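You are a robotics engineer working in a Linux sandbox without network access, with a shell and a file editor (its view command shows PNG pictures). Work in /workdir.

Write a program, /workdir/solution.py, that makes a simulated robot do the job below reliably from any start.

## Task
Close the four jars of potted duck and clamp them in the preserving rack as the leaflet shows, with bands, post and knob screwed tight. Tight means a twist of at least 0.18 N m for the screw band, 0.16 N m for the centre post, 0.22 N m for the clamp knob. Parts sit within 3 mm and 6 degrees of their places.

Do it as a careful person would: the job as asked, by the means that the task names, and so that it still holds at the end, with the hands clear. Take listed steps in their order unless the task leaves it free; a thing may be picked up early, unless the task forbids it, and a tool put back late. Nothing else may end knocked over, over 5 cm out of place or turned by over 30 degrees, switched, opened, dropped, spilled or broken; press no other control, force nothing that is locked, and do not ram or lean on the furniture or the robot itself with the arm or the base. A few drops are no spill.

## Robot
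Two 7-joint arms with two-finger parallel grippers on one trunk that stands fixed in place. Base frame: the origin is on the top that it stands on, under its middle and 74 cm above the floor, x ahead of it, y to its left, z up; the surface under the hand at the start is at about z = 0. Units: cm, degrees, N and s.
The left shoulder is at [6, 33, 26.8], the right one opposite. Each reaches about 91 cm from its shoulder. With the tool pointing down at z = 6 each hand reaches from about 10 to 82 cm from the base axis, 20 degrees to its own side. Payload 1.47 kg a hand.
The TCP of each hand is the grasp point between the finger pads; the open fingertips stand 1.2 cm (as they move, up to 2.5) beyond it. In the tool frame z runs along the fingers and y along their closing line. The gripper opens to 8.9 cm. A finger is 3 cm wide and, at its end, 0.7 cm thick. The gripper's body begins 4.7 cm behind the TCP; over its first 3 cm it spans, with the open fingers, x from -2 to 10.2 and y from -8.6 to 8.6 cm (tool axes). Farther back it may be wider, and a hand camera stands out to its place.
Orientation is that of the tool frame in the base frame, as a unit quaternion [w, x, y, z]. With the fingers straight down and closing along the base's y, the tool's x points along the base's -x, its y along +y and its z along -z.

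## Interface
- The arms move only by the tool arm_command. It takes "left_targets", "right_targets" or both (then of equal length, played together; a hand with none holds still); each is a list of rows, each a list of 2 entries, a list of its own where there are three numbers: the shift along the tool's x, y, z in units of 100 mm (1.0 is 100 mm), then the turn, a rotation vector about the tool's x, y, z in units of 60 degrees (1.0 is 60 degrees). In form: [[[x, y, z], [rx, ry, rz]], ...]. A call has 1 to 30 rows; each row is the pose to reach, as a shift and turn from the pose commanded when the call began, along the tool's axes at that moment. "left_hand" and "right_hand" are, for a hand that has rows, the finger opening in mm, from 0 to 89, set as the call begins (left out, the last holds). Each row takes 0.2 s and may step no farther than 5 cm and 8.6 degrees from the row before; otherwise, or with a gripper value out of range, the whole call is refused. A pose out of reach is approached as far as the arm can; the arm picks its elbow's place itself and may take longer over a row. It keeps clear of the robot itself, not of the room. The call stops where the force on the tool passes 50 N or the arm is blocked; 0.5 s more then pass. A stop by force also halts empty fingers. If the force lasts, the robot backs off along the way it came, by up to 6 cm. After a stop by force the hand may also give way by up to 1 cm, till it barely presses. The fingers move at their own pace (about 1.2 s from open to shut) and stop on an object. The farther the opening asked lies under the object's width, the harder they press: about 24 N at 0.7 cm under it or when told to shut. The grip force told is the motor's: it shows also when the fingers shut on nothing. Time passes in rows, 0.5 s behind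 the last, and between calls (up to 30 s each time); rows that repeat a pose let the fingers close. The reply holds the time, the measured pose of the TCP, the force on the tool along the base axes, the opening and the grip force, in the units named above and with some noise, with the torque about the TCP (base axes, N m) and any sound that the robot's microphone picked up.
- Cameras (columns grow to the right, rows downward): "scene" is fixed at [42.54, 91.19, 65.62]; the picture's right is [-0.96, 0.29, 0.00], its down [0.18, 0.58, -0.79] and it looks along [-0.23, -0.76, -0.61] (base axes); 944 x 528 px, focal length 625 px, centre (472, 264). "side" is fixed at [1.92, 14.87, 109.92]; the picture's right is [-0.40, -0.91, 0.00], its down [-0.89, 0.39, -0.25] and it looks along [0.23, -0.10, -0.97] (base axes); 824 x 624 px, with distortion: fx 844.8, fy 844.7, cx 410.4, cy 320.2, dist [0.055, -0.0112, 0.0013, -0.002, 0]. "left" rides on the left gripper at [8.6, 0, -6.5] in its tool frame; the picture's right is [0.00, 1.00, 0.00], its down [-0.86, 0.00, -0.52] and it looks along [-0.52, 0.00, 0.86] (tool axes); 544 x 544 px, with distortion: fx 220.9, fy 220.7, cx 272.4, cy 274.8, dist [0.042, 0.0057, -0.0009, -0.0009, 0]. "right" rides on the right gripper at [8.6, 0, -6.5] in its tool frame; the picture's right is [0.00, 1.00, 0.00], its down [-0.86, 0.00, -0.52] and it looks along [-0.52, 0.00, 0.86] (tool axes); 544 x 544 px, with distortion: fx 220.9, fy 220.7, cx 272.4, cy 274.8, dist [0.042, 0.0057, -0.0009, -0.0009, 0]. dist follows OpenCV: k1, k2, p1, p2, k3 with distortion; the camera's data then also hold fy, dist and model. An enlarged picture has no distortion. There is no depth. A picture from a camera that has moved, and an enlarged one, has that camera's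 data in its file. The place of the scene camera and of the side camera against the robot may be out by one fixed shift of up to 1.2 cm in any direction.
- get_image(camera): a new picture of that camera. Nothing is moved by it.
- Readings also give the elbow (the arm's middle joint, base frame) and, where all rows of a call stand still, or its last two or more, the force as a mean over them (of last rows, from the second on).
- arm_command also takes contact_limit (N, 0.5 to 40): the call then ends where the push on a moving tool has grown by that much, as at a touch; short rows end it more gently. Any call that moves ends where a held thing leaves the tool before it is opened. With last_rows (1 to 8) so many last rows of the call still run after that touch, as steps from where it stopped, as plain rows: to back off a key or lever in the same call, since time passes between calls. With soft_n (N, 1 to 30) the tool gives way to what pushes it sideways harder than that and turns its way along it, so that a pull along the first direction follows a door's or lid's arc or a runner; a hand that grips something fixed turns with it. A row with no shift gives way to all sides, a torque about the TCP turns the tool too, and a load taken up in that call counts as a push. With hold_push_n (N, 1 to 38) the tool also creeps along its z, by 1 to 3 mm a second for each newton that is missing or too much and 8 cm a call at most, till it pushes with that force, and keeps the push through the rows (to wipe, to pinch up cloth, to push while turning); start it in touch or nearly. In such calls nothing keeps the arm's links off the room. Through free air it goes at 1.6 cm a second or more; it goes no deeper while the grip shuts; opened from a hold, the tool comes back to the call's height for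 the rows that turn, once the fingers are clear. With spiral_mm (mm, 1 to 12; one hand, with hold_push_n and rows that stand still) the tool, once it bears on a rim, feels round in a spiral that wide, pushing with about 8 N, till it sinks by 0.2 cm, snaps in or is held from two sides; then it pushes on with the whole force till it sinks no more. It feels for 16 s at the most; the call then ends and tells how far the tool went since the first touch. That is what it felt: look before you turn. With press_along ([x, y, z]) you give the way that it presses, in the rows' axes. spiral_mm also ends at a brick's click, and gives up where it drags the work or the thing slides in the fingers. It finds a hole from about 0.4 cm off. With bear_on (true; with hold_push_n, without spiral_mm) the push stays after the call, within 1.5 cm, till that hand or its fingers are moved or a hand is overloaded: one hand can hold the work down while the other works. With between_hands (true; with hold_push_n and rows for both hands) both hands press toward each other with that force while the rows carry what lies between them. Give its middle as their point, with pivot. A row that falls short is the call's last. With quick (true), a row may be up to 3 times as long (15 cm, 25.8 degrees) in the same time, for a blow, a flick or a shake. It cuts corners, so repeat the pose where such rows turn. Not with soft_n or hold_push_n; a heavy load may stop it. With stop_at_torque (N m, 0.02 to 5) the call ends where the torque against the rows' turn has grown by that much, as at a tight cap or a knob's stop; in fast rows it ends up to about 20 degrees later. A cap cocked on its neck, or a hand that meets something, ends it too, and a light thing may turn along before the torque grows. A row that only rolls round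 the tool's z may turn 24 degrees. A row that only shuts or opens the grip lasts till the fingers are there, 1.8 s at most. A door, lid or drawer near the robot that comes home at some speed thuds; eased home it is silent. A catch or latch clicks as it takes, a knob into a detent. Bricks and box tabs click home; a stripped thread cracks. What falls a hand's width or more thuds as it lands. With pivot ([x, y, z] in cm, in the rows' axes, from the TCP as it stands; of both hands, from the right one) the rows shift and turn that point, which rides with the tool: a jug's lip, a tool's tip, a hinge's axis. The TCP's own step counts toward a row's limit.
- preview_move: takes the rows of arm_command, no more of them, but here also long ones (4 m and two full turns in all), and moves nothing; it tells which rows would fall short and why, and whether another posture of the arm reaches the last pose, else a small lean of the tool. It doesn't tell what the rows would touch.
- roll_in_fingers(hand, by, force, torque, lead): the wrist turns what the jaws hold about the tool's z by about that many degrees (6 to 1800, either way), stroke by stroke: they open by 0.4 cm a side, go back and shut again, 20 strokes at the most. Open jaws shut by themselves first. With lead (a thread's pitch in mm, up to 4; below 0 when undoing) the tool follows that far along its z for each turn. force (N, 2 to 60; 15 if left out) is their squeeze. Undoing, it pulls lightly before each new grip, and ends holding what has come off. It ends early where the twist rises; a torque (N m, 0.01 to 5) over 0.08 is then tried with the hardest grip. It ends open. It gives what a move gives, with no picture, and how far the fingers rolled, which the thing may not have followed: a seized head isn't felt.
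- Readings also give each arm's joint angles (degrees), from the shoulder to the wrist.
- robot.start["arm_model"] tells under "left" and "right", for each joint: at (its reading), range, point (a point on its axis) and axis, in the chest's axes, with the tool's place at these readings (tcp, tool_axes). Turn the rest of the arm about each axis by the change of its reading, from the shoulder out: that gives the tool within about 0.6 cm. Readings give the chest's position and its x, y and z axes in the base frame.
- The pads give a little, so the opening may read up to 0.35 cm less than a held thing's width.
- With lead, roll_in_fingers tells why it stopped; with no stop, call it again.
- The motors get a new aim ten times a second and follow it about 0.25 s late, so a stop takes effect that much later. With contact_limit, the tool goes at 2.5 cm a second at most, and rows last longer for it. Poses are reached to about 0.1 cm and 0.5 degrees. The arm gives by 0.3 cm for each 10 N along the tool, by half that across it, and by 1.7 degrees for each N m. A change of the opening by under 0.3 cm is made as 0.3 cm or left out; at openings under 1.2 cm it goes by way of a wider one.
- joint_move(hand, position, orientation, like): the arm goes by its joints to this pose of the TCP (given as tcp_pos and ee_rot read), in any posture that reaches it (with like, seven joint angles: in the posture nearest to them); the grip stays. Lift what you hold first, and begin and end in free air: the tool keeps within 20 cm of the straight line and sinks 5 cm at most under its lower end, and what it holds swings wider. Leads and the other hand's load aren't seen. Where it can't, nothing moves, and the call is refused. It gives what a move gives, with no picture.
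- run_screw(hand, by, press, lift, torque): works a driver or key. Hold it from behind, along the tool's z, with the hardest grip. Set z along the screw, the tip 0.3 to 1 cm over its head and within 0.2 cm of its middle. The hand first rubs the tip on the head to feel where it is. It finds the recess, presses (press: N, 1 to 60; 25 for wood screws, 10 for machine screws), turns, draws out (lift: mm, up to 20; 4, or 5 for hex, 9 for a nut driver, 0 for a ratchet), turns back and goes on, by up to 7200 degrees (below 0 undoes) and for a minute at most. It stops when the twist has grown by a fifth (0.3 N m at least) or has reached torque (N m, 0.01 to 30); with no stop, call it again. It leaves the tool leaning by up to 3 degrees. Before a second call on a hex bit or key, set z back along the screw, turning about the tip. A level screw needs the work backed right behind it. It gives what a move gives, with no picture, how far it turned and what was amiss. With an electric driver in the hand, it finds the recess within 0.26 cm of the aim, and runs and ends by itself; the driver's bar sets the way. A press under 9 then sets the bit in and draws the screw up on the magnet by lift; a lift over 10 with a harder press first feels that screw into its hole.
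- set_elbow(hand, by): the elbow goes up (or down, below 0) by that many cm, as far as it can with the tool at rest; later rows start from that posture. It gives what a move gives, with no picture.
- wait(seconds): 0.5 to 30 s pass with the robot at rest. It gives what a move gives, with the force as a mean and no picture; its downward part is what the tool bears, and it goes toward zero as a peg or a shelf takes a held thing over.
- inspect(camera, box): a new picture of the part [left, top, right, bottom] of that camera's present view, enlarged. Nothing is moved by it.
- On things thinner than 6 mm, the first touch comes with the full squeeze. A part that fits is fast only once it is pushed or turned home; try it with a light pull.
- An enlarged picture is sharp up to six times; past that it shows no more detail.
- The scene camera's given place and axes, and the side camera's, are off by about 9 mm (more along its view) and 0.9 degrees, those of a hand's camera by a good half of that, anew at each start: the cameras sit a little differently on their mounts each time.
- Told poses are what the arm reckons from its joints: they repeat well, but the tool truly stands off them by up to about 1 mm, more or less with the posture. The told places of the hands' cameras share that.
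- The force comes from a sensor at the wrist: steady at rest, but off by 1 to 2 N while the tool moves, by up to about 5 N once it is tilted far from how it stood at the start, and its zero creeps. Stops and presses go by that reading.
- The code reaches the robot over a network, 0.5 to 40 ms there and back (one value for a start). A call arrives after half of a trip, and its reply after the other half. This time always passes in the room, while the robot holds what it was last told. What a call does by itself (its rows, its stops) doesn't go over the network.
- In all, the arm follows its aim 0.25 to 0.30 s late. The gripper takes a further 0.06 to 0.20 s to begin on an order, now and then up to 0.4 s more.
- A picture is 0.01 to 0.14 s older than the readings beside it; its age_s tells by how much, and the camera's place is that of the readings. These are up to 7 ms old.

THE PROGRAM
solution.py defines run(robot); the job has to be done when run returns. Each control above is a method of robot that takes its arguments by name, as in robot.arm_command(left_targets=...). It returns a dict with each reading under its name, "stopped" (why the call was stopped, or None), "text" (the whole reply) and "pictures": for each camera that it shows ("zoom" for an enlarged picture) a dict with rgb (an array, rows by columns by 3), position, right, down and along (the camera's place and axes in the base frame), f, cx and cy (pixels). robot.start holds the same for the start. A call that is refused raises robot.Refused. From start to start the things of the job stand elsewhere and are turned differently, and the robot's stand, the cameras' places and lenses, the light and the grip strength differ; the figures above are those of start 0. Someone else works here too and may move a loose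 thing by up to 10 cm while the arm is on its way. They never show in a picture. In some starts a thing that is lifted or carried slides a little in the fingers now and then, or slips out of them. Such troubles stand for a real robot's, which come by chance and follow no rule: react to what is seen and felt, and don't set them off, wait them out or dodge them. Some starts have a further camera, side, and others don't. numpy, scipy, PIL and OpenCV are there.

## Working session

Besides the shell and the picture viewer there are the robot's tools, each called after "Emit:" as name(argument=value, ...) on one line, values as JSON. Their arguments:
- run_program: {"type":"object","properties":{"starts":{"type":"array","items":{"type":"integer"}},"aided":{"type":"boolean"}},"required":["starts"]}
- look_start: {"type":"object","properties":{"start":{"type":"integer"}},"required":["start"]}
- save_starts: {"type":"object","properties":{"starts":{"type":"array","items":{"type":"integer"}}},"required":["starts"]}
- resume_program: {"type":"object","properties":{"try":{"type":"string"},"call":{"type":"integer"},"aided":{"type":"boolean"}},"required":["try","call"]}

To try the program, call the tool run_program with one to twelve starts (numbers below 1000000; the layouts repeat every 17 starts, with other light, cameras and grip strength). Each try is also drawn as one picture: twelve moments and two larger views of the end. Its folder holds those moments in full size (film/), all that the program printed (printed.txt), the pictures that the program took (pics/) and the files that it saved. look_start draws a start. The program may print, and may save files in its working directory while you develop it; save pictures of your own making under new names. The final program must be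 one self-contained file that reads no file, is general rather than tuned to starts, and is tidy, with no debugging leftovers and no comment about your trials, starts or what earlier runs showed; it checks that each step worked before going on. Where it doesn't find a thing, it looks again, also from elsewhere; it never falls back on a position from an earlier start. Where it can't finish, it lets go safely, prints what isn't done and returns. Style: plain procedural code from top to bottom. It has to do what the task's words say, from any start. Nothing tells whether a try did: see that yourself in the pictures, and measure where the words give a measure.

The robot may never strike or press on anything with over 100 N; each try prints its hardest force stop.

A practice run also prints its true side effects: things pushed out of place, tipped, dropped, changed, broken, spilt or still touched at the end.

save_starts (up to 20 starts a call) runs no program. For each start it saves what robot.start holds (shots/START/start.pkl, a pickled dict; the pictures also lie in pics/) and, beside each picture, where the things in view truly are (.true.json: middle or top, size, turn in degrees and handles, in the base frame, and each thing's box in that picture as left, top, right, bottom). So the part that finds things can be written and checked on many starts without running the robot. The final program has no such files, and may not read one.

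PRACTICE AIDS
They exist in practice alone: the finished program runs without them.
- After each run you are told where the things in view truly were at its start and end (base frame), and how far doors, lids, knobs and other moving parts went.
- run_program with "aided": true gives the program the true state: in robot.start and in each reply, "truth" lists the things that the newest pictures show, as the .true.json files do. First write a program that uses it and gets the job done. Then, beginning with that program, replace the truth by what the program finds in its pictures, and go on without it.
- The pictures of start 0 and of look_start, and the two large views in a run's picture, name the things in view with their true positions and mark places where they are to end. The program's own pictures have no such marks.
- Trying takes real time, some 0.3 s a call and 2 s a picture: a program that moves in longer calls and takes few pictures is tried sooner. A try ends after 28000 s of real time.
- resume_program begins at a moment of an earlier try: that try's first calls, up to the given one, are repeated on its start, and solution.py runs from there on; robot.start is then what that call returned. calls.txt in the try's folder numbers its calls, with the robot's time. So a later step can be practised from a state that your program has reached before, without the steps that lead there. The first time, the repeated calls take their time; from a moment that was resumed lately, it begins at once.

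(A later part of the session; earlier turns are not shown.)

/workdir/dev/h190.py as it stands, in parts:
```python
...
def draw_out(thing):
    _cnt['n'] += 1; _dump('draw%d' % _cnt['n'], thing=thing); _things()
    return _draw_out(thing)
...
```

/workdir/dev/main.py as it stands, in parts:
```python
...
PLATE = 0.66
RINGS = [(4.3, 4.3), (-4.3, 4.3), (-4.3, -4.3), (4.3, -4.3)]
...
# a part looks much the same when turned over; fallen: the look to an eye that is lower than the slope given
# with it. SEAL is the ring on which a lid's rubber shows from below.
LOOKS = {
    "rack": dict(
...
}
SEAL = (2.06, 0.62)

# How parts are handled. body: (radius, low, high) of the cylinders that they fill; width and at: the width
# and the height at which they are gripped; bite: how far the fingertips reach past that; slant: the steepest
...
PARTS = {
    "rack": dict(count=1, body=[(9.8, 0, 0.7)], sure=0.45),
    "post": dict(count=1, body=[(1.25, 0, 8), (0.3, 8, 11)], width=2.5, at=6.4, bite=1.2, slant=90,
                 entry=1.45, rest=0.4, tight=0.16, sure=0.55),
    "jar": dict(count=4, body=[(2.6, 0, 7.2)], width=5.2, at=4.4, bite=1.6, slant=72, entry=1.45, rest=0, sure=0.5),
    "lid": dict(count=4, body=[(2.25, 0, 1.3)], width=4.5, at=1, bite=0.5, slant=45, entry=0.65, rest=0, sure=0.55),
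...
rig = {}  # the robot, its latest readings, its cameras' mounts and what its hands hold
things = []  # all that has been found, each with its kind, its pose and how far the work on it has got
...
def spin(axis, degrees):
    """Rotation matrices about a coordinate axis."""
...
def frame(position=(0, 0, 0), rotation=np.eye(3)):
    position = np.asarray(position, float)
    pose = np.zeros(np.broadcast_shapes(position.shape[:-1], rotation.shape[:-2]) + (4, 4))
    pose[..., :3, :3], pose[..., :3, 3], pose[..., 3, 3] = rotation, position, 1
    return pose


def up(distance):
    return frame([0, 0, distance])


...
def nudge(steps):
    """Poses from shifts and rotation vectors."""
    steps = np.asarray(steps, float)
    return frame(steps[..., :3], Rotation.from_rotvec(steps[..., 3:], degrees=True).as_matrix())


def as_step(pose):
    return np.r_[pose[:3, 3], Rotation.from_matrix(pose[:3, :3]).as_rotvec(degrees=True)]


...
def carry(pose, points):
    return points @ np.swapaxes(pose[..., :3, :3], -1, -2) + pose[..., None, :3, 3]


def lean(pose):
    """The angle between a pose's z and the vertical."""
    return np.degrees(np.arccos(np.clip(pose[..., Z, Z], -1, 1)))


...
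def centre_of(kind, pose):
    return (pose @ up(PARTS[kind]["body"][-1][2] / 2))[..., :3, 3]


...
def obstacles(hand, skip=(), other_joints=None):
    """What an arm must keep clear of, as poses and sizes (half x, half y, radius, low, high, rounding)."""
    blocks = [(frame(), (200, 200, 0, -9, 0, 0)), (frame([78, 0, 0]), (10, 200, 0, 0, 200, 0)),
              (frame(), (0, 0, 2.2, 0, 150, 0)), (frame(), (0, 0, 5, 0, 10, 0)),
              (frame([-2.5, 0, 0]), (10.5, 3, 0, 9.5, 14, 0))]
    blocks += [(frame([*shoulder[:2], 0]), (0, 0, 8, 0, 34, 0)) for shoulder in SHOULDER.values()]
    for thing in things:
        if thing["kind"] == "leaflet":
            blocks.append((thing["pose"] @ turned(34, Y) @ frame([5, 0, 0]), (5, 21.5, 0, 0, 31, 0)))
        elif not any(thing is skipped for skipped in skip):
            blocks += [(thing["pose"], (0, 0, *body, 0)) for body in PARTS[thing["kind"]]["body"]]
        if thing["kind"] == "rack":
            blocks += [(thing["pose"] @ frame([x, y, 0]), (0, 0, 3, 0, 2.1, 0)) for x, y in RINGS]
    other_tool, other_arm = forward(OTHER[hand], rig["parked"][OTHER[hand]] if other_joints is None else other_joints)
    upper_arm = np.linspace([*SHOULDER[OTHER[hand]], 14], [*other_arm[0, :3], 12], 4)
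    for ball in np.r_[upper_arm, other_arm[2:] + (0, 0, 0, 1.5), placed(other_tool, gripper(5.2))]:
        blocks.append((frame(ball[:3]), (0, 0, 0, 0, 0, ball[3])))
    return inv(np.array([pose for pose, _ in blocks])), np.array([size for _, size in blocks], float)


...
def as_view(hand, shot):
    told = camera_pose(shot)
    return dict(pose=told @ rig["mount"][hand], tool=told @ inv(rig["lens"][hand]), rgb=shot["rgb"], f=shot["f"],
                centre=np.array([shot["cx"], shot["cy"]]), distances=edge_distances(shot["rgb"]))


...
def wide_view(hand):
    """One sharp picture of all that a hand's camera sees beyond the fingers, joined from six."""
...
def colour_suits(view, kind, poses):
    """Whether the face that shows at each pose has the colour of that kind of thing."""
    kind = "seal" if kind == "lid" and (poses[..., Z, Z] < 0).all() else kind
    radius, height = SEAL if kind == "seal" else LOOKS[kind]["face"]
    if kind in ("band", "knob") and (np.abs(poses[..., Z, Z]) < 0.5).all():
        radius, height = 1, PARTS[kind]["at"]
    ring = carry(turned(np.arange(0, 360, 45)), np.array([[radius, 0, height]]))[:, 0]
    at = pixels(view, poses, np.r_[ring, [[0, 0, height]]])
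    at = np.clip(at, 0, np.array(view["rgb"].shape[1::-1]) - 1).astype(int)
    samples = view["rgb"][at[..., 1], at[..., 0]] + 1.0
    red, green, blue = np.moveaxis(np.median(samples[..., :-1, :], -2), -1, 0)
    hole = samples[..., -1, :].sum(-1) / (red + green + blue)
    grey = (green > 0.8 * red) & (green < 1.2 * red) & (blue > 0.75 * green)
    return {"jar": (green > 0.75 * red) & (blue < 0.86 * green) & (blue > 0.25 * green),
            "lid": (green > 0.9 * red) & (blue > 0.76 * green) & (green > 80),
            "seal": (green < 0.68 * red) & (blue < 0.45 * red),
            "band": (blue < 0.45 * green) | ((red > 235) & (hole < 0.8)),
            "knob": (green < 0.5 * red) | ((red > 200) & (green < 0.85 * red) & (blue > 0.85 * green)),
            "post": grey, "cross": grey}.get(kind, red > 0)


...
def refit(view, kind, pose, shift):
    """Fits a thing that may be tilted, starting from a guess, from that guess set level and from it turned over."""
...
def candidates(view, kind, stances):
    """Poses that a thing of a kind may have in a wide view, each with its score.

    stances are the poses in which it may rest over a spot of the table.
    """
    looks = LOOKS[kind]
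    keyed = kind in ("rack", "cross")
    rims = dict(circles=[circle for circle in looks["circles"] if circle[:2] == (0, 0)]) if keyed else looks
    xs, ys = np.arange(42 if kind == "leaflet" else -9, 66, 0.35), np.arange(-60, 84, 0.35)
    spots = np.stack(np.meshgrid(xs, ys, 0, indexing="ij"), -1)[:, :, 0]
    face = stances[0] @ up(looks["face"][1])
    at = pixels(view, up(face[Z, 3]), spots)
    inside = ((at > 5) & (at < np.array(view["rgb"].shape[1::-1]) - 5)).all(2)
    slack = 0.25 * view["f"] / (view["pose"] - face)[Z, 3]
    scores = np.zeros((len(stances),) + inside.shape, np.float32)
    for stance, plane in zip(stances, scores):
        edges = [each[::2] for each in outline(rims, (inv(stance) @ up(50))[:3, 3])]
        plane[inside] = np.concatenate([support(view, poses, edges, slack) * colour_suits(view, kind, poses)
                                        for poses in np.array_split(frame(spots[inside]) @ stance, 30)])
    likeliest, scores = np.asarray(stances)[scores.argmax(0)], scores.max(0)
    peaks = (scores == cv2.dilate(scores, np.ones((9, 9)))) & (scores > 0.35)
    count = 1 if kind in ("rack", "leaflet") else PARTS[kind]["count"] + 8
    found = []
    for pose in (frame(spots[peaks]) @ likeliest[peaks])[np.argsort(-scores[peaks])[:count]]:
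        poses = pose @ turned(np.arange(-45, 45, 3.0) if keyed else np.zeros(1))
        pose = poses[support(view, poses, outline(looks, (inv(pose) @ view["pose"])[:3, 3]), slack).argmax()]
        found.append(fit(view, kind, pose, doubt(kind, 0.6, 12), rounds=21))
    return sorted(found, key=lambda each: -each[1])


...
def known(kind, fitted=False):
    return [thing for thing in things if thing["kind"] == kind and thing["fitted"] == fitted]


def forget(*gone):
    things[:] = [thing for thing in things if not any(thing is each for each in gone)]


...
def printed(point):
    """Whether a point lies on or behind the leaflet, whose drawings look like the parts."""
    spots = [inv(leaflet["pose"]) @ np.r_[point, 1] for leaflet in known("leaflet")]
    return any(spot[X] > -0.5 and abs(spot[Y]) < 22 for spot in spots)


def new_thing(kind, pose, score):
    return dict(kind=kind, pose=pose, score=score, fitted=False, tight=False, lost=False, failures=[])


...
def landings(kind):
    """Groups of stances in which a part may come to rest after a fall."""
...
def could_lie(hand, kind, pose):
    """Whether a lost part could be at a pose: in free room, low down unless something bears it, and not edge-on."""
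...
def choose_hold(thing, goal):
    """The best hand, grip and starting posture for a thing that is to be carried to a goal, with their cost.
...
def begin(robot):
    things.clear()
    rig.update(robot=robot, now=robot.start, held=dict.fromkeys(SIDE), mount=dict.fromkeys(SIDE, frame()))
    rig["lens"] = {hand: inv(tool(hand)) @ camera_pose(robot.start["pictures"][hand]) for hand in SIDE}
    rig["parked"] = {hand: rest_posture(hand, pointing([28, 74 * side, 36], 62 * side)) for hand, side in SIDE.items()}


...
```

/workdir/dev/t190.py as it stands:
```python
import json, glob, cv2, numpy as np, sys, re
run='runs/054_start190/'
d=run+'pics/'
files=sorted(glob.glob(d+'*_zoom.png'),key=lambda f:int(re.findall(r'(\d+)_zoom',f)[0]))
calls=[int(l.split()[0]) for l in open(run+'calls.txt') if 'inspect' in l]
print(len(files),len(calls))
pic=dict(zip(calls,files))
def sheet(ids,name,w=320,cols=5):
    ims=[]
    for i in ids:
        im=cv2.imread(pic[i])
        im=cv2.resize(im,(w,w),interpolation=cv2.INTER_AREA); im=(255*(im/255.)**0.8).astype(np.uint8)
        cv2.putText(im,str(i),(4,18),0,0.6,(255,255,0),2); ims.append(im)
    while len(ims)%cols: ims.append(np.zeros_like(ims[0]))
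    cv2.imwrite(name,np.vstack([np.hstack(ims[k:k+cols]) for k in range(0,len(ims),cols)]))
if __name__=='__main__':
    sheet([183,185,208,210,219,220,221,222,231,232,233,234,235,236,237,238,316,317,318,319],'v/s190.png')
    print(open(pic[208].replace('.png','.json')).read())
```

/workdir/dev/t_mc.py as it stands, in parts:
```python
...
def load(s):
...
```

```bash
cd /workdir; cp dev/main_054.py solution.py; d=$(ls -d runs/*start190 | tail -1); echo $d; ls $d | grep -v fit; grep -E '>>|<<|FINDS|thing|MOUNT' $d/printed.txt | tail -90 | cut -c1-260
```

```text
runs/055_start190
calls.txt
film
film.png
pics
printed.txt
solution.py
[1308] << twist_tight True
[1308] >> gone_down 
[1310] << gone_down True
[1322] << tighten 
[1322] >> tighten 
[1326] >> steady left
[1340] << steady True
[1356] >> twist_tight right band
[1366] << twist_tight True
[1366] >> gone_down 
[1369] << gone_down True
[1381] << tighten 
[1381] >> tighten 
[1387] >> steady left
[1401] << steady True
[1417] >> twist_tight right band
[1424] << twist_tight True
[1424] >> gone_down 
[1426] << gone_down True
[1437] << tighten 
[1437] >> tighten 
[1447] >> steady right
[1461] << steady True
[1475] >> twist_tight left band
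[1481] << twist_tight True
[1481] >> gone_down 
[1483] << gone_down True
[1493] << tighten 
[1493] >> install cross
[1493] >> pick_up left cross [ 43.81 -11.01   0.89] lean 0.2 pitch 0
[1518] arm_c l  [43.72, -11.0, 19.57] q [50, 24, -1, 90, -1, 68, 50] gap 2.56 F [-0.2, 0.8, -0.6] Tz -0.01  STOP stopped in row 5 (left hand): the held thing left the tool; the commanded pose is now the measured one stopped in row 5 (left hand): the held thing
[1518] << pick_up False
[1518] >> search left cross
[1520] FINDS left cross ['[ 43.55 -10.64   1.71] lean 0 0.95 ', '[ 31.14 -47.43   2.4 ] lean 42 0.50 ']
[1520] << search 
[1520]    thing rack  [39.54 10.26  0.37] lean 0 score 0.89
[1520]    thing leaflet  [53.25 11.82 -0.44] lean 1 score 0.79
[1520]    thing knob  [ 52.13 -30.29   0.98] lean 5 score 0.75
[1520]    thing band fitted [43.84  6.05  7.84] lean 0 score 0.95
[1520]    thing band fitted [35.32  6.05  7.8 ] lean 0 score 0.92
[1520]    thing band fitted [35.2  14.57  7.85] lean 0 score 0.91
[1520]    thing band fitted [43.93 14.59  7.77] lean 0 score 0.94
[1520]    thing jar fitted [43.89 14.52  4.26] lean 0 score 0.85
[1520]    thing jar fitted [35.21  6.02  4.27] lean 0 score 0.85
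[1520]    thing jar fitted [43.86  5.88  4.27] lean 0 score 0.79
[1520]    thing jar fitted [35.3  14.63  4.26] lean 0 score 0.81
[1520]    thing lid fitted [35.29 14.57  7.89] lean 0 score 0.83
[1520]    thing lid fitted [43.81 14.55  7.89] lean 0 score 0.82
[1520]    thing lid fitted [35.2   6.05  7.88] lean 0 score 0.88
[1520]    thing lid fitted [43.88  5.94  7.87] lean 0 score 0.78
[1520]    thing post fitted [39.46 10.3   6.14] lean 0 score 0.79
[1520]    thing cross  [ 43.55 -10.64   1.71] lean 0 score 0.95
[1520] >> pick_up left cross [ 43.55 -10.65   0.81] lean 0.3 pitch 0
[1547] << pick_up True
[1547] >> set_on left
[1554] >> lower_onto left goal [39.54 10.26  8.77]
[1563] << lower_onto True
[1565] << set_on True
[1565] << install 
[1565] >> install knob
[1565] >> pick_up right knob [ 52.04 -30.3   -0.07] lean 5.2 pitch 0
[1592] << pick_up True
[1592] >> set_on right
[1600] >> lower_onto right goal [39.61 10.31 10.58]
[1605] << lower_onto True
[1608] << set_on True
[1608] << install 
[1608] >> screw_home knob
[1783] >> twist_tight left knob
[1828] << twist_tight True
[1828] >> gone_down 
[1831] << gone_down True
[1831] << screw_home 
[1837]    thing rack  [39.54 10.26  0.37] lean 0 score 0.89
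[1837]    thing leaflet  [53.25 11.82 -0.44] lean 1 score 0.79
[1837]    thing knob fitted [39.58 10.26 11.58] lean 0 score 0.75
[1837]    thing band fitted [43.84  6.05  7.84] lean 0 score 0.95
[1837]    thing band fitted [35.32  6.05  7.8 ] lean 0 score 0.92
[1837]    thing band fitted [35.2  14.57  7.85] lean 0 score 0.91
[1837]    thing band fitted [43.93 14.59  7.77] lean 0 score 0.94
[1837]    thing jar fitted [43.89 14.52  4.26] lean 0 score 0.85
[1837]    thing jar fitted [35.21  6.02  4.27] lean 0 score 0.85
[1837]    thing jar fitted [43.86  5.88  4.27] lean 0 score 0.79
[1837]    thing jar fitted [35.3  14.63  4.26] lean 0 score 0.81
[1837]    thing lid fitted [35.29 14.57  7.89] lean 0 score 0.83
[1837]    thing lid fitted [43.81 14.55  7.89] lean 0 score 0.82
[1837]    thing lid fitted [35.2   6.05  7.88] lean 0 score 0.88
[1837]    thing lid fitted [43.88  5.94  7.87] lean 0 score 0.78
[1837]    thing post fitted [39.54 10.26  6.13] lean 0 score 0.79
[1837]    thing cross fitted [39.61 10.31  9.68] lean 0 score 0.95
```

```bash
cd /workdir; d=runs/055_start190; grep -E 'MOUNT' $d/printed.txt; grep -E '>> (search|install|pick_up|put_down|draw)|FINDS|<< pick_up False' $d/printed.txt | cut -c1-200 | head -30; cat dev/t_mc.py; nproc; uptime
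```

```text
[  38] MOUNT left True [0.0269, 0.7377, -1.3564, -0.5531, -0.2367, -0.2454]
[  70] MOUNT right True [-0.36, -0.2166, -0.8201, 0.2422, 0.1044, 0.2901]
[ 159] >> install post
[ 159] >> pick_up left post [37.51 46.86  0.81] lean 0.1 pitch 0
[ 350] >> install jar
[ 350] >> pick_up left jar [41.7  26.83  0.89] lean 0.2 pitch 0
[ 402] >> install jar
[ 402] >> pick_up left jar [44.52 35.93  0.91] lean 15.7 pitch 0
[ 449] >> install jar
[ 449] >> pick_up left jar [34.26 36.23  1.05] lean 0.2 pitch 0
[ 496] >> install jar
[ 496] >> pick_up left jar [23.77 40.23  1.02] lean 0.7 pitch 20
[ 543] >> install lid
[ 543] >> pick_up right lid [15.6  -4.65  0.7 ] lean 25.6 pitch 0
[ 583] << pick_up False
[ 583] >> pick_up left lid [15.48 -4.69 -0.  ] lean 0.2 pitch 0
[ 648] >> install lid
[ 648] >> pick_up right lid [26.18 -6.18  1.18] lean 25.1 pitch 0
[ 682] << pick_up False
[ 682] >> pick_up left lid [26.14 -6.07  0.9 ] lean 0.2 pitch 0
[ 744] >> install lid
[ 744] >> pick_up left lid [ 23.16 -22.21   0.48] lean 1.2 pitch 10
[ 796] >> install lid
[ 796] >> pick_up left lid [  8.98 -14.04   0.07] lean 1.2 pitch 10
[ 841] >> install band
[ 841] >> pick_up right band [ 40.99 -30.94   0.63] lean 0.9 pitch 0
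[ 946] >> install band
[ 946] >> pick_up left band [ 33.26 -21.82   0.59] lean 0.4 pitch 0
[1052] >> install band
[1052] >> pick_up right band [33.26 -6.25  0.3 ] lean 0.5 pitch 0
[1155] >> install band
[1155] >> pick_up left band [ 30.65 -32.41   0.66] lean 0.5 pitch 10
import sys,importlib,pickle,json,glob,time; sys.path.insert(0,'dev')
import numpy as np
m=importlib.import_module(sys.argv[1]); globals().update({k:v for k,v in vars(m).items() if not k.startswith('__')})
np.set_printoptions(precision=1,suppress=True,linewidth=200)
KIND={'preserving rack':'rack','potted duck jar':'jar','glass lid':'lid','hold-down cross':'cross','screw band':'band','centre post':'post','clamp knob':'knob'}
class R: pass
def load(s):
    r=R(); r.start=pickle.load(open(f'shots/{s}/start.pkl','rb')); begin(r)
    for f in glob.glob(f'shots/{s}/pics/*.true.json'):
        for t in json.load(open(f))['things']:
            if t['name'] not in KIND: continue
            k=KIND[t['name']]; h=PARTS[k]['body'][-1][2]
            p=frame(t['centre'],spin(Z,t['yaw']))@up(-h/2)
            if k=='rack': p[2,3]=0
            if not any(e['kind']==k and norm(e['pose'][:3,3]-p[:3,3])<1 for e in things): things.append(new_thing(k,p,1))
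    rack=known('rack')[0]
    things.append(new_thing('leaflet',frame([min(max(rack['pose'][0,3]+17,48),54),rack['pose'][1,3],0]),1))
    return rack
def ground(rack,xy):
    l=carry(inv(rack['pose']),np.c_[xy,np.zeros(len(xy))])[:,:2]
    h=np.where(norm(l,axis=1)<9.75,PLATE,0)
    for c in RINGS:
        r=norm(l-c,axis=1); h=np.where((r>2.6)&(r<3.05),2.06,h)
    return h
S=np.arange(0,11.01,0.2); RAD=np.where(S<5.1,0.9,np.where(S<8,1.25,0.3))
def settle(rack,c,yaw):
    d=np.array([np.cos(yaw),np.sin(yaw)]); n=np.array([-d[1],d[0]]); need=np.zeros(len(S))
    for u in np.linspace(-1,1,15):
        need=np.maximum(need,ground(rack,c+np.outer(S-5,d)+np.outer(u*RAD,n))+RAD*np.sqrt(1-u*u))
    z,t=min(((need-np.sin(t)*(S-5)).max(),t) for t in np.radians(np.arange(-20,21,1.)))
    return frame([*c,z],spin(Z,np.degrees(yaw))@spin(Y,90-np.degrees(t)))@up(-5)
rng=np.random.default_rng(1); bad=0; n=0; short=0
while n<int(sys.argv[2]):
    s=int(rng.integers(17)); rack=load(s); post=known('post')[0]
    a=rng.uniform(0,2*np.pi); mode=n%3
    r=(rng.uniform(11,11.8),rng.uniform(0,10),rng.uniform(10,18))[mode]
    yaw=a+rng.choice([-1,1])*np.pi/2+rng.normal(0,0.1) if mode==0 else rng.uniform(0,2*np.pi)
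    c=rack['pose'][:2,3]+r*np.array([np.cos(a),np.sin(a)]); pose=settle(rack,c,yaw); noise=rng.normal(0,[.05,.05,.1,1,1,0])
    ends=carry(pose,np.array([[0,0,z] for z in (0,3,6,9,11)]))
    if ends[:,0].max()>known('leaflet')[0]['pose'][0,3]-1.3: continue
    if any(norm(ends[:,:2]-t['pose'][:2,3],axis=1).min()<PARTS[t['kind']]['body'][0][0]+1.3 for t in things if t['kind'] not in('rack','leaflet','post')): continue
    post['pose']=frame(noise[:3])@pose@up(5)@nudge([0,0,0,*noise[3:]])@up(-5); n+=1
    if len(sys.argv)>3 and str(n) not in sys.argv[3].split(','): continue
    cost,p=choose_hold(post,rack['pose']@up(PLATE))
    if p is None and len(sys.argv)>3:
        def br(hand,joints):
            import inspect; L=inspect.currentframe().f_back.f_locals
            print(n,'draw',hand,L['pull'],L['inner'][L['index']][:3,3],'lean %.0f'%(180-lean(L['inner'][L['index']])),'cost %.1f'%min(p[0] for p in L['plans']),end=' ')
            post['pose']=frame(L['pull']*(1,1,0))@post['pose']; return False
        m.bring=br; t0=time.time(); draw_out(post); print('%.1fs'%(time.time()-t0),end=' '); cost,p=choose_hold(post,rack['pose']@up(PLATE)); print('then',cost)
    for k in range(3*(len(sys.argv)>3)):
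        if p: break
        d=lambda o: norm(centre_of(o['kind'],o['pose'])-centre_of('post',post['pose']))
        near=sorted([o for o in things if o is not post and 'width' in PARTS[o['kind']] and d(o)<11],key=d)
        if not near: break
        forget(near[0]); cost,p=choose_hold(post,rack['pose']@up(PLATE)); print(n,'aside',near[0]['kind'],'%.1f'%d(near[0]),cost)
    if p is None: bad+=1; print('none',n,'layout',s,'mode',mode,'r %.1f'%r,centre_of('post',post['pose']),'lean %.0f yaw %.0f'%(lean(post['pose']),np.degrees(yaw)%360),flush=True)
print(sys.argv[1],'no plan',bad,'of',n)
2
 02:22:27 up 1 day, 39 min,  0 users,  load average: 0.00, 0.00, 0.03
```

```bash
cd /workdir; cat > dev/t190c.py <<'EOF'
import sys,importlib,pickle,json,glob,time; sys.path.insert(0,'dev')
import numpy as np
m=importlib.import_module(sys.argv[1]); globals().update({k:v for k,v in vars(m).items() if not k.startswith('__')})
from t190 import pic
np.set_printoptions(precision=2,suppress=True,linewidth=200)
class R: pass
r=R(); r.start=pickle.load(open('shots/0/start.pkl','rb')); begin(r)
rig['mount']={'left':nudge([0.0269, 0.7377, -1.3564, -0.5531, -0.2367, -0.2454]),'right':nudge([-0.36, -0.2166, -0.8201, 0.2422, 0.1044, 0.2901])}
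def shot(c):
    j=json.load(open(pic[c].replace('.png','.json'))); j['rgb']=cv2.imread(pic[c])[:,:,::-1].copy(); return j
def wide(hand,c0):
    it=iter(range(c0,c0+6)); m.enlarged=lambda h,b: shot(next(it)); return wide_view(hand)
rack=new_thing('rack',frame([39.54,10.26,0]),1); things.append(rack)
w=wide('left',322)
for p,s in candidates(w,'leaflet',[up(0)]): print('leaflet',as_step(p),s)
things.append(new_thing('leaflet',p,s))
w=wide('left',252)
for st in landings('jar'):
    for p,s in candidates(w,'jar',st)[:2]: print('cand',centre_of('jar',p),lean(p),s)
guess=max((c for c in candidates(w,'jar',landings('jar')[-1]) if norm(centre_of('jar',c[0])[:2]-(59.2,36.6))<3),key=lambda c:c[1])[0]
for c in (258,382,383,539):
    v=as_view('left',shot(c)); p,s=refit(v,'jar',guess,0.5); print(c,centre_of('jar',p),p[:3,Z],'%.2f'%s,colour_suits(v,'jar',p),printed(centre_of('jar',p)))
    if c==258: jar=new_thing('jar',p,s)
things.append(jar)
for x,y in RINGS[:3]:
    t=new_thing('jar',rack['pose']@frame([x,y,PLATE]),1); t['fitted']=True; things.append(t)
t=new_thing('post',rack['pose']@up(PLATE),1); t['fitted']=True; things.append(t)
pickle.dump(things,open('dev/s190.pk','wb'))
t0=time.time(); print(choose_hold(jar,rack['pose']@frame([*RINGS[3],PLATE]))[0],time.time()-t0)
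def br(hand,joints):
    import inspect; L=inspect.currentframe().f_back.f_locals
    print('draw',hand,L['pull'],L['inner'][L['index']][:3,3],'lean %.0f'%(180-lean(L['inner'][L['index']])),'cost %.1f'%min(p[0] for p in L['plans'])); return False
m.bring=br; t0=time.time(); print(draw_out(jar),time.time()-t0)
EOF
python dev/t190c.py main
```

```text
1289 1289
leaflet [53.25 11.86 -0.44  0.85 -1.58  0.43] 0.8115203426515485
cand [34.3  36.28  4.63] 0.43230743994120496 0.829233479870777
cand [23.88 40.29  4.63] 0.341548417894872 0.7935849077678881
cand [61.06 24.68  4.65] 151.5747983596857 0.49973981216169683
cand [35.12 36.59  3.92] 179.26962980346354 0.4829960452883471
cand [59.23 36.62  2.62] 91.0700696540787 0.6792533707110515
cand [33.55 35.88  4.16] 109.59299035233171 0.507175741172472
258 [59.24 36.57  2.63] [ 0.95 -0.3   0.  ] 0.73 True False
382 [59.26 36.62  2.67] [ 0.95 -0.3   0.  ] 0.78 False False
383 [59.25 36.62  2.67] [ 0.95 -0.3   0.  ] 0.78 False False
539 [59.19 36.61  2.75] [ 0.95 -0.3  -0.  ] 0.77 False False
inf 0.5477068424224854
False 1.1550538539886475
```

```bash
cd /workdir; python - <<'EOF'
import json,glob
out={}
for f in glob.glob('shots/*/pics/*.true.json'):
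    for t in json.load(open(f))['things']:
        if 'leaflet' in t['name']: out[int(f.split('/')[1])]=(t['centre'],t.get('size'),t['yaw'])
for k in sorted(out): print(k,out[k])
names={}
for f in glob.glob('shots/*/pics/*.true.json'):
    for t in json.load(open(f))['things']:
        if t['centre'][0]>58 and 'leaflet' not in t['name']: names.setdefault(t['name'],set()).add(tuple(t['centre']))
print(names)
EOF
sed -e 's/frame(\[78, 0, 0\])/frame([81.2, 0, 0])/' dev/main.py > dev/w1.py; python dev/t190c.py w1 | tail -3
```

```text
{}
inf 0.5876777172088623
draw left [0. 8. 0.] [59.9  38.7   5.14] lean 15 cost 0.5
False 1.489976406097412
```

```bash
cd /workdir; for d in runs/*; do l=$(grep -m1 'thing leaflet' $d/printed.txt 2>/dev/null | sed 's/.*leaflet//'); [ -n "$l" ] && echo "$(basename $d | sed 's/.*start//') $l"; done | sort -n | awk '!s[$1]++' | tr -s ' ' | cut -c1-32 | tr '\n' ';'; echo; python - <<'EOF'
import json,glob
f=sorted(glob.glob('/workdir/shots/3/pics/*.true.json')); print(f)
print([t['name'] for t in json.load(open(f[0]))['things']], json.load(open(f[0])).keys())
EOF
```

```text
0 [48.65 19.6 0.24] lean 3 score;1 [53.1 22.42 -0.88] lean 2 scor;2 [53.71 6.67 -0.46] lean 2 scor;3 [53.35 11.83 -0.56] lean 2 sco;4 [53.67 17.05 -0.35] lean 3 sco;5 [51.13 33.38 -0.29] lean 3 sco;6 [53.3 11.95 -0.56] lean 2 scor;7 [54.16 21.19 -0.5 ] lean 2 sco;8 [52.9 15.82 -0.62] lean 3 scor;9 [54.01 7.48 -0.28] lean 2 scor;11 [52.92 13.62 -0.56] lean 3 sc;12 [48.44 31.45 0.34] lean 3 sco;13 [53.53 13.35 -0.5 ] lean 2 sc;14 [53.29 22.21 -0.3 ] lean 1 sc;15 [52.44 31.7 -0.12] lean 1 sco;22 [51.78 33.59 -0.15] lean 2 sc;25 [52.96 15.62 -0.78] lean 3 sc;27 [53.29 15.4 -0.48] lean 2 sco;31 [53.29 22.3 -0.43] lean 2 sco;100 [52.36 31.91 -0.32] lean 2 s;101 [53.24 20.14 -0.63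] lean 2 s;102 [48.83 19.68 0.34] lean 2 sc;103 [53.47 22.12 -0.49] lean 2 s;104 [53.9 6.93 -0.39] lean 3 sco;105 [53.3 11.96 -0.53] lean 2 sc;106 [53.34 16.7 -0.54] lean 2 sc;107 [51.24 33.54 -0.49] lean 2 s;108 [53.27 11.93 -0.47] lean 2 s;109 [54.18 21.35 -0.57] lean 1 s;110 [52.82 15.74 -0.59] lean 2 s;111 [54.2 7.5 -0.42] lean 3 scor;112 [53.34 15.55 -0.64] lean 3 s;113 [52.75 13.39 -0.53] lean 2 s;114 [49. 31.34 -0.16] lean 2 sco;115 [53.56 13.65 -0.49] lean 2 s;116 [53.22 22.33 -0.45] lean 2 s;117 [51.66 31.74 -0.28] lean 1 s;118 [53.42 20.27 -0.28] lean 2 s;119 [48.7 19.56 0.11] lean 3 sco;120 [53.24 22.21 -0.44] lean 2 s;121 [53.78 7.22 -0.35] lean 1 sc;122 [53.34 11.89 -0.65] lean 2 s;123 [53.29 16.83 -0.45] lean 1 s;124 [50.97 33.48 -0.07] lean 1 s;125 [53.41 11.89 -0.54] lean 2 s;126 [54.03 21.5 -0.45] lean 2 sc;127 [52.87 15.87 -0.53] lean 2 s;128 [54.06 7.47 -0.36] lean 2 sc;129 [53.26 15.32 -0.55] lean 2 s;130 [52.89 13.33 -0.6 ] lean 2 s;131 [49.01 31.33 -0.21] lean 2 s;132 [53.55 13.57 -0.64] lean 2 s;133 [53.39 22.24 -0.49] lean 2 s;134 [52.53 31.65 -0.35] lean 2 s;135 [53.26 20.08 -0.37] lean 1 s;136 [49.09 19.41 -0.58] lean 2 s;137 [53.36 22.15 -0.53] lean 2 s;138 [53.65 6.84 -0.42] lean 2 sc;139 [53.31 12.01 -0.54] lean 1 s;140 [53.36 16.97 -0.6 ] lean 2 s;141 [51.79 33.51 -0.25] lean 2 s;142 [53.24 11.9 -0.59] lean 2 sc;143 [54.18 21.2 -0.66] lean 2 sc;144 [52.99 15.82 -0.36] lean 3 s;145 [54.08 7.48 -0.6 ] lean 1 sc;146 [53.28 15.37 -0.56] lean 2 s;147 [52.93 13.62 -0.5 ] lean 2 s;148 [48.58 31.49 0.48] lean 3 sc;150 [53.12 22.06 -0.73] lean 3 s;161 [52.82 15.83 -0.5 ] lean 1 s;162 [53.98 7.52 -0.46] lean 2 sc;163 [53.65 15.02 -0.49] lean 2 s;164 [52.98 13.4 -0.75] lean 2 sc;165 [48.87 31.28 -0.26] lean 2 s;166 [53.64 13.42 -0.64] lean 3 s;167 [53.42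 22.15 -0.31] lean 2 s;168 [52.01 31.95 0.25] lean 3 sc;169 [53.21 20.42 -0.58] lean 2 s;170 [48.67 19.58 0.25] lean 3 sc;171 [53.45 22.17 -0.26] lean 2 s;172 [53.72 6.97 -0.49] lean 2 sc;183 [51.2 13.5 0. ] lean 0 score;190 [53.25 11.82 -0.44] lean 1 s;
['/workdir/shots/3/pics/000_left.true.json', '/workdir/shots/3/pics/000_right.true.json', '/workdir/shots/3/pics/000_scene.true.json', '/workdir/shots/3/pics/000_side.true.json']
['preserving rack', 'potted duck jar', 'glass lid', 'potted duck jar', 'glass lid', 'potted duck jar', 'glass lid', 'potted duck jar', 'glass lid', 'hold-down cross', 'screw band', 'screw band', 'screw band', 'screw band', 'centre post', 'clamp knob'] dict_keys(['time_s', 'things'])
```

```bash
cd /workdir; python - <<'EOF'
import json,glob,cv2,numpy as np
ims=[]
for s in range(17):
    f=f'shots/{s}/pics/000_scene'
    try: j=json.load(open(f+'.json'))
    except Exception as e: print(s,e); continue
    im=cv2.imread(f+'.png'); im=(255*(im/255.)**0.7).astype(np.uint8)
    R=np.array([j['right'],j['down'],j['along']])
    for x,col in ((68,(0,0,255)),(72,(0,255,0)),(76,(255,128,0))):
        P=np.array([[x,y,0] for y in np.arange(-70,90,4.)]); q=(P-j['position'])@R.T; ok=q[:,2]>5
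        uv=q[ok,:2]/q[ok,2:]*j['f']+(j['cx'],j['cy'])
        for u in uv: cv2.circle(im,(int(u[0]),int(u[1])),2,col,-1)
    im=cv2.resize(im,(531,297),interpolation=cv2.INTER_AREA); cv2.putText(im,str(s),(4,18),0,0.6,(255,255,0),2); ims.append(im)
ims=ims[:12]
cv2.imwrite('v/wall.png',np.vstack([np.hstack(ims[k:k+3]) for k in range(0,12,3)]))
EOF
```

```text
(no output)
```

View /workdir/v/wall.png

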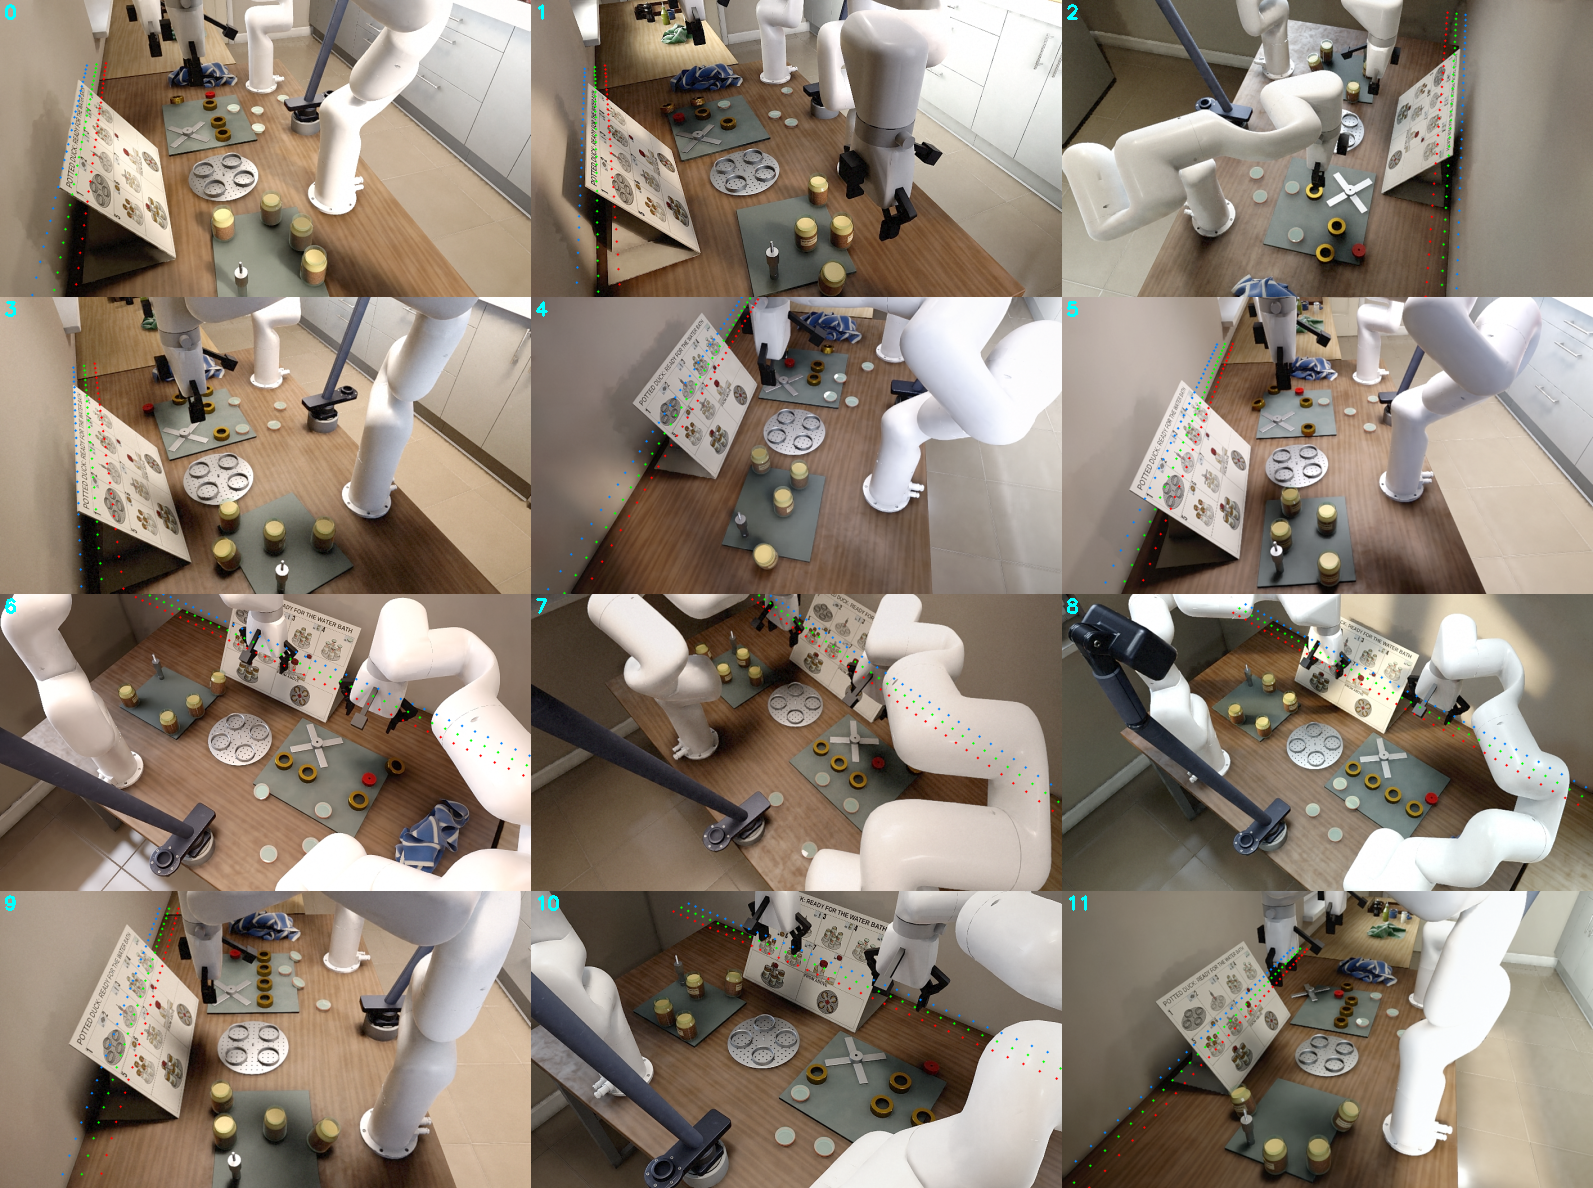

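```bash
cd /workdir; python - <<'EOF'
s=open('dev/main.py').read()
old='''    blocks = [(frame(), (200, 200, 0, -9, 0, 0)), (frame([78, 0, 0]), (10, 200, 0, 0, 200, 0)),
'''
new='''    wall = max([68] + [leaflet["pose"][X, 3] + 19 for leaflet in known("leaflet")])
    blocks = [(frame(), (200, 200, 0, -9, 0, 0)), (frame([wall + 10, 0, 0]), (10, 200, 0, 0, 200, 0)),
'''
assert old in s; s=s.replace(old,new)
old='''    if kind in ("band", "knob") and (np.abs(poses[..., Z, Z]) < 0.5).all():
        radius, height = 1, PARTS[kind]["at"]
'''
new='''    if kind in FLANKS and (np.abs(poses[..., Z, Z]) < 0.5).all():
        radius, height, raised = FLANKS[kind]
        poses = up(raised) @ poses
'''
assert old in s; s=s.replace(old,new)
old='''SEAL = (2.06, 0.62)
'''
new='''SEAL = (2.06, 0.62)
FLANKS = {"band": (1, 1.3, 0), "knob": (1, 1.4, 0), "jar": (0.3, 5.3, 2)}
'''
assert old in s; s=s.replace(old,new)
old='''# with it. SEAL is the ring on which a lid's rubber shows from below.
'''
new='''# with it. SEAL is the ring on which a lid's rubber shows from below. FLANKS are the rings on which the colour
# of a lying part is taken, with how far over its axis they are.
'''
assert old in s; s=s.replace(old,new)
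old='''    xs, ys = np.arange(42 if kind == "leaflet" else -9, 66, 0.35), np.arange(-60, 84, 0.35)
'''
new='''    near, far = (42, 66) if kind == "leaflet" else (-9, 72)
    xs, ys = np.arange(near, far, 0.35), np.arange(-60, 84, 0.35)
'''
assert old in s; s=s.replace(old,new)
open('dev/main.py','w').write(s)
EOF
cat > dev/t_mcj.py <<'EOF'
import sys,importlib,pickle,json,glob,time; sys.path.insert(0,'dev')
import numpy as np
m=importlib.import_module(sys.argv[1]); globals().update({k:v for k,v in vars(m).items() if not k.startswith('__')})
np.set_printoptions(precision=1,suppress=True,linewidth=200)
KIND={'preserving rack':'rack','potted duck jar':'jar','glass lid':'lid','hold-down cross':'cross','screw band':'band','centre post':'post','clamp knob':'knob'}
LEAF={0:(48.65,19.6),1:(53.1,22.4),2:(53.7,6.7),3:(53.3,11.8),4:(53.4,17),5:(51.2,33.4),6:(53.3,12),7:(54.1,21.2),8:(52.9,15.8),9:(54,7.5),10:(53.3,15.4),11:(52.9,13.6),12:(48.6,31.4),13:(53.5,13.4),14:(53.3,22.2),15:(52.4,31.7),16:(53.2,20.1)}
class R: pass
def load(s):
    r=R(); r.start=pickle.load(open(f'shots/{s}/start.pkl','rb')); begin(r)
    for f in glob.glob(f'shots/{s}/pics/*.true.json'):
        for t in json.load(open(f))['things']:
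            if t['name'] not in KIND: continue
            k=KIND[t['name']]; h=PARTS[k]['body'][-1][2]
            p=frame(t['centre'],spin(Z,t['yaw']))@up(-h/2)
            if k=='rack': p[2,3]=0
            if not any(e['kind']==k and norm(e['pose'][:3,3]-p[:3,3])<1 for e in things): things.append(new_thing(k,p,1))
    things.append(new_thing('leaflet',frame([*LEAF[s],-0.45],spin(Y,-1.6)),1))
    rack=known('rack')[0]
    p=known('post')[0]; p['pose']=rack['pose']@up(PLATE); p['fitted']=True
    jars=known('jar')
    for j,(x,y) in zip(jars[:3],RINGS): j['pose']=rack['pose']@frame([x,y,PLATE]); j['fitted']=True
    return rack,jars[3]
rng=np.random.default_rng(int(sys.argv[3])); n=0; res={}
while n<int(sys.argv[2]):
    s=int(rng.integers(17)); rack,jar=load(s); lx,ly=LEAF[s]; mode=n%5
    yaw=rng.uniform(0,360)
    if mode==0:   # against the leaflet's foot
        yaw=rng.choice([90,270])+rng.normal(0,12); c=(lx-1.5-3.6*abs(np.cos(np.radians(yaw))),ly+rng.uniform(-21,21))
    elif mode==1: # against its left end
        yaw=rng.choice([0,180])+rng.normal(0,20); c=(lx+rng.uniform(0,14),ly+21.4+2.6*abs(np.cos(np.radians(yaw)))+2.6*abs(np.sin(np.radians(yaw))))
    elif mode==2: # by the wall
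        yaw=rng.choice([90,270])+rng.normal(0,15); c=(lx+20.3-2.6-3.6*abs(np.cos(np.radians(yaw))),ly+rng.uniform(26,40))
    elif mode==3: # against the rack
        a=rng.uniform(0,360); yaw=a+rng.choice([90,270])+rng.normal(0,8); c=rack['pose'][:2,3]+11.7*np.array([np.cos(np.radians(a)),np.sin(np.radians(a))])
    else: c=(rng.uniform(8,62),rng.uniform(25,70))
    pose=frame([*c,2.62],spin(Z,yaw)@spin(Y,90))@up(-3.6)
    ends=carry(pose,np.array([[0,0,z] for z in (0.5,3.6,6.7)]))
    if mode in(3,4) and any(e[0]>lx-1.5 and abs(e[1]-ly)<24 for e in ends): continue
    if mode!=3 and norm(ends[:,:2]-rack['pose'][:2,3],axis=1).min()<11.6: continue
    if norm(ends[:,:2]-(6,33),axis=1).min()<9: continue
    if any(norm(ends[:,:2]-t['pose'][:2,3],axis=1).min()<PARTS[t['kind']]['body'][0][0]+2.4 for t in things if t['kind'] not in('rack','leaflet') and t is not jar): continue
    jar['pose']=pose; n+=1; goal=rack['pose']@frame([*RINGS[3],PLATE]); out=''
    forget(jar); ok=could_lie('left','jar',pose); things.append(jar)
    for k in range(3):
        cost,p=choose_hold(jar,goal)
        if p: out+='hold'; break
        got=[]
        def br(hand,joints):
            import inspect; L=inspect.currentframe().f_back.f_locals
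            jar['pose']=frame(L['pull']*(1,1,0))@jar['pose']; got.append(1); return False
        m.bring=br; draw_out(jar)
        if not got: out+='NONE'; break
        out+='draw '
    out+='' if ok else ' UNSEEN'
    res[mode,out]=res.get((mode,out),0)+1
    if 'hold' not in out or not ok: print(out,'layout',s,'mode',mode,np.array(c)-(lx,ly),'yaw %.0f'%(yaw%360),flush=True)
for k in sorted(res): print(k,res[k])
EOF
python dev/t190c.py main | tail -7; (OMP_NUM_THREADS=1 timeout 280 python dev/t_mcj.py main 60 1 > /tmp/a.txt 2>&1 &  OMP_NUM_THREADS=1 timeout 280 python dev/t_mcj.py main_054 60 1 > /tmp/b.txt 2>&1; wait); cat /tmp/a.txt; echo OLD; grep '^(' /tmp/b.txt
```

```text
258 [59.24 36.57  2.63] [ 0.95 -0.3   0.  ] 0.73 True False
382 [59.26 36.62  2.67] [ 0.95 -0.3   0.  ] 0.78 True False
383 [59.25 36.62  2.67] [ 0.95 -0.3   0.  ] 0.78 True False
539 [59.19 36.61  2.75] [ 0.95 -0.3  -0.  ] 0.77 True False
inf 0.5864944458007812
draw left [0. 8. 0.] [59.9  38.7   5.14] lean 15 cost 0.5
False 1.6237893104553223
NONE layout 12 mode 2 [17.6 27.6] yaw 88
NONE layout 0 mode 2 [17.5 26.1] yaw 274
(0, 'draw hold') 2
(0, 'hold') 10
(1, 'draw hold') 8
(1, 'hold') 4
(2, 'NONE') 2
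(2, 'draw hold') 10
(3, 'draw hold') 5
(3, 'hold') 7
(4, 'hold') 12
OLD
(0, 'draw hold') 2
(0, 'hold') 10
(1, 'NONE') 2
(1, 'draw hold') 6
(1, 'hold') 4
(2, 'NONE') 2
(2, 'NONE UNSEEN') 8
(2, 'draw hold') 2
(3, 'draw hold') 5
(3, 'hold') 7
(4, 'hold') 12
```

```bash
cd /workdir; grep -lE 'fit#[0-9]+ jar .* lean (8|9)[0-9]\.[0-9] score 0\.[6-9]' runs/*/printed.txt | tr '\n' ' '; echo; cat dev/fitdata.py | head -40; python - <<'EOF'
import pickle
d=pickle.load(open('/workdir/dev/lying.pk','rb')); print(type(d),len(d)); x=d[0] if isinstance(d,list) else list(d.items())[0]; print(str(x)[:400])
EOF
```

```text
runs/025_start3/printed.txt runs/025_start8/printed.txt runs/026_start11/printed.txt runs/026_start14/printed.txt runs/026_start2/printed.txt runs/028_start120/printed.txt runs/029_start1/printed.txt runs/029_start10/printed.txt runs/029_start13/printed.txt runs/029_start9/printed.txt runs/030_start1/printed.txt runs/030_start14/printed.txt runs/030_start2/printed.txt runs/030_start4/printed.txt runs/030_start5/printed.txt runs/030_start7/printed.txt runs/032_start137/printed.txt runs/042_start164/printed.txt 
"""Pairs the logged fits of a traced run with its raw pictures."""
import re,glob,json,sys,os; sys.path.insert(0,'dev')
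from main import *
def thumb(im): return cv2.resize(im,(24,24),interpolation=cv2.INTER_AREA).astype(float)
def records(run,kinds,least=0.55):
    pics=sorted(glob.glob(run+'/pics/*zoom.png'),key=lambda f:int(os.path.basename(f).split('_')[0]))
    T=np.array([thumb((255*(cv2.imread(f)/255.)**0.8)) for f in pics])
    rows=re.findall(r'\[ *(\d+)\]   fit#(\d+) (\w+) \[([^\]]*)\] lean ([\d.]+) score ([\d.]+) delta \[[^\]]*\] ?(?:TRUE off \[([^\]]*)\] tilt (\d+))?',open(run+'/printed.txt').read())
    out={}
    for t,n,k,p,l,s,off,tilt in rows:
        if k not in kinds or float(s)<least: continue
        j=thumb(cv2.imread('%s/fit%03d_%s.jpg'%(run,int(n),k)))
        f=pics[np.median(np.abs(T-j).reshape(len(T),-1),1).argmin()]
        r=dict(t=int(t),n=int(n),kind=k,pos=np.array(p.split(),float),lean=float(l),score=float(s),file=f,off=np.array(off.split(),float) if off else None,tilt=int(tilt) if tilt else None,count=out.get(f,{}).get('count',0)+1)
        if f not in out or r['score']>out[f]['score']: out[f]=r
        out[f]['count']=r['count']
    return list(out.values())
def view_of(r):
    c=json.load(open(r['file'][:-3]+'json')); rgb=cv2.imread(r['file'])[:,:,::-1].copy()
    P=camera_pose(c); P[:3,:3]=Rotation.from_matrix(P[:3,:3]).as_matrix()
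    return dict(pose=P,rgb=rgb,f=c['f'],centre=np.array([c['cx'],c['cy']]),distances=edge_distances(rgb))
def recover(r,mounts):
    """The view (with the right mount) and the pose that the logged fit had."""
    v=view_of(r); told=v['pose']; best=(-1,)
    for m in mounts:
        v['pose']=told@m
        for a in np.arange(0,360,5 if 10<r['lean']<170 else 30):
            p=frame(r['pos'],spin(Z,a)@spin(Y,r['lean']))
            s=float(support(v,p,outline(LOOKS[r['kind']],(inv(p)@v['pose'])[:3,3]),3))
            if s>best[0]: best=(s,m,p)
    v['pose']=told@best[1]
    return v,best[2]
def mounts_of(run):
    t=open(run+'/printed.txt').read()
    ms=[eval(v) for v in re.findall(r'MOUNT \w+ True (\[.*\])',t)] or [[-0.1198, 0.1255, -0.4282, 0.3167, 0.1153, 0.022],[0.5946, -0.1131, 0.6116, -0.0646, 0.4081, -0.623]]
    return [nudge(m) for m in ms]
<class 'dict'> 7
(('0', '11'), array([[ 3.76983928e-17, -7.88010754e-01,  6.15661475e-01,
         2.80836187e+01],
       [ 4.82517424e-17,  6.15661475e-01,  7.88010754e-01,
         2.35631613e+01],
       [-1.00000000e+00,  0.00000000e+00,  6.12323400e-17,
         3.20000000e+00],
       [ 0.00000000e+00,  0.00000000e+00,  0.00000000e+00,
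         1.00000000e+00]]))
```

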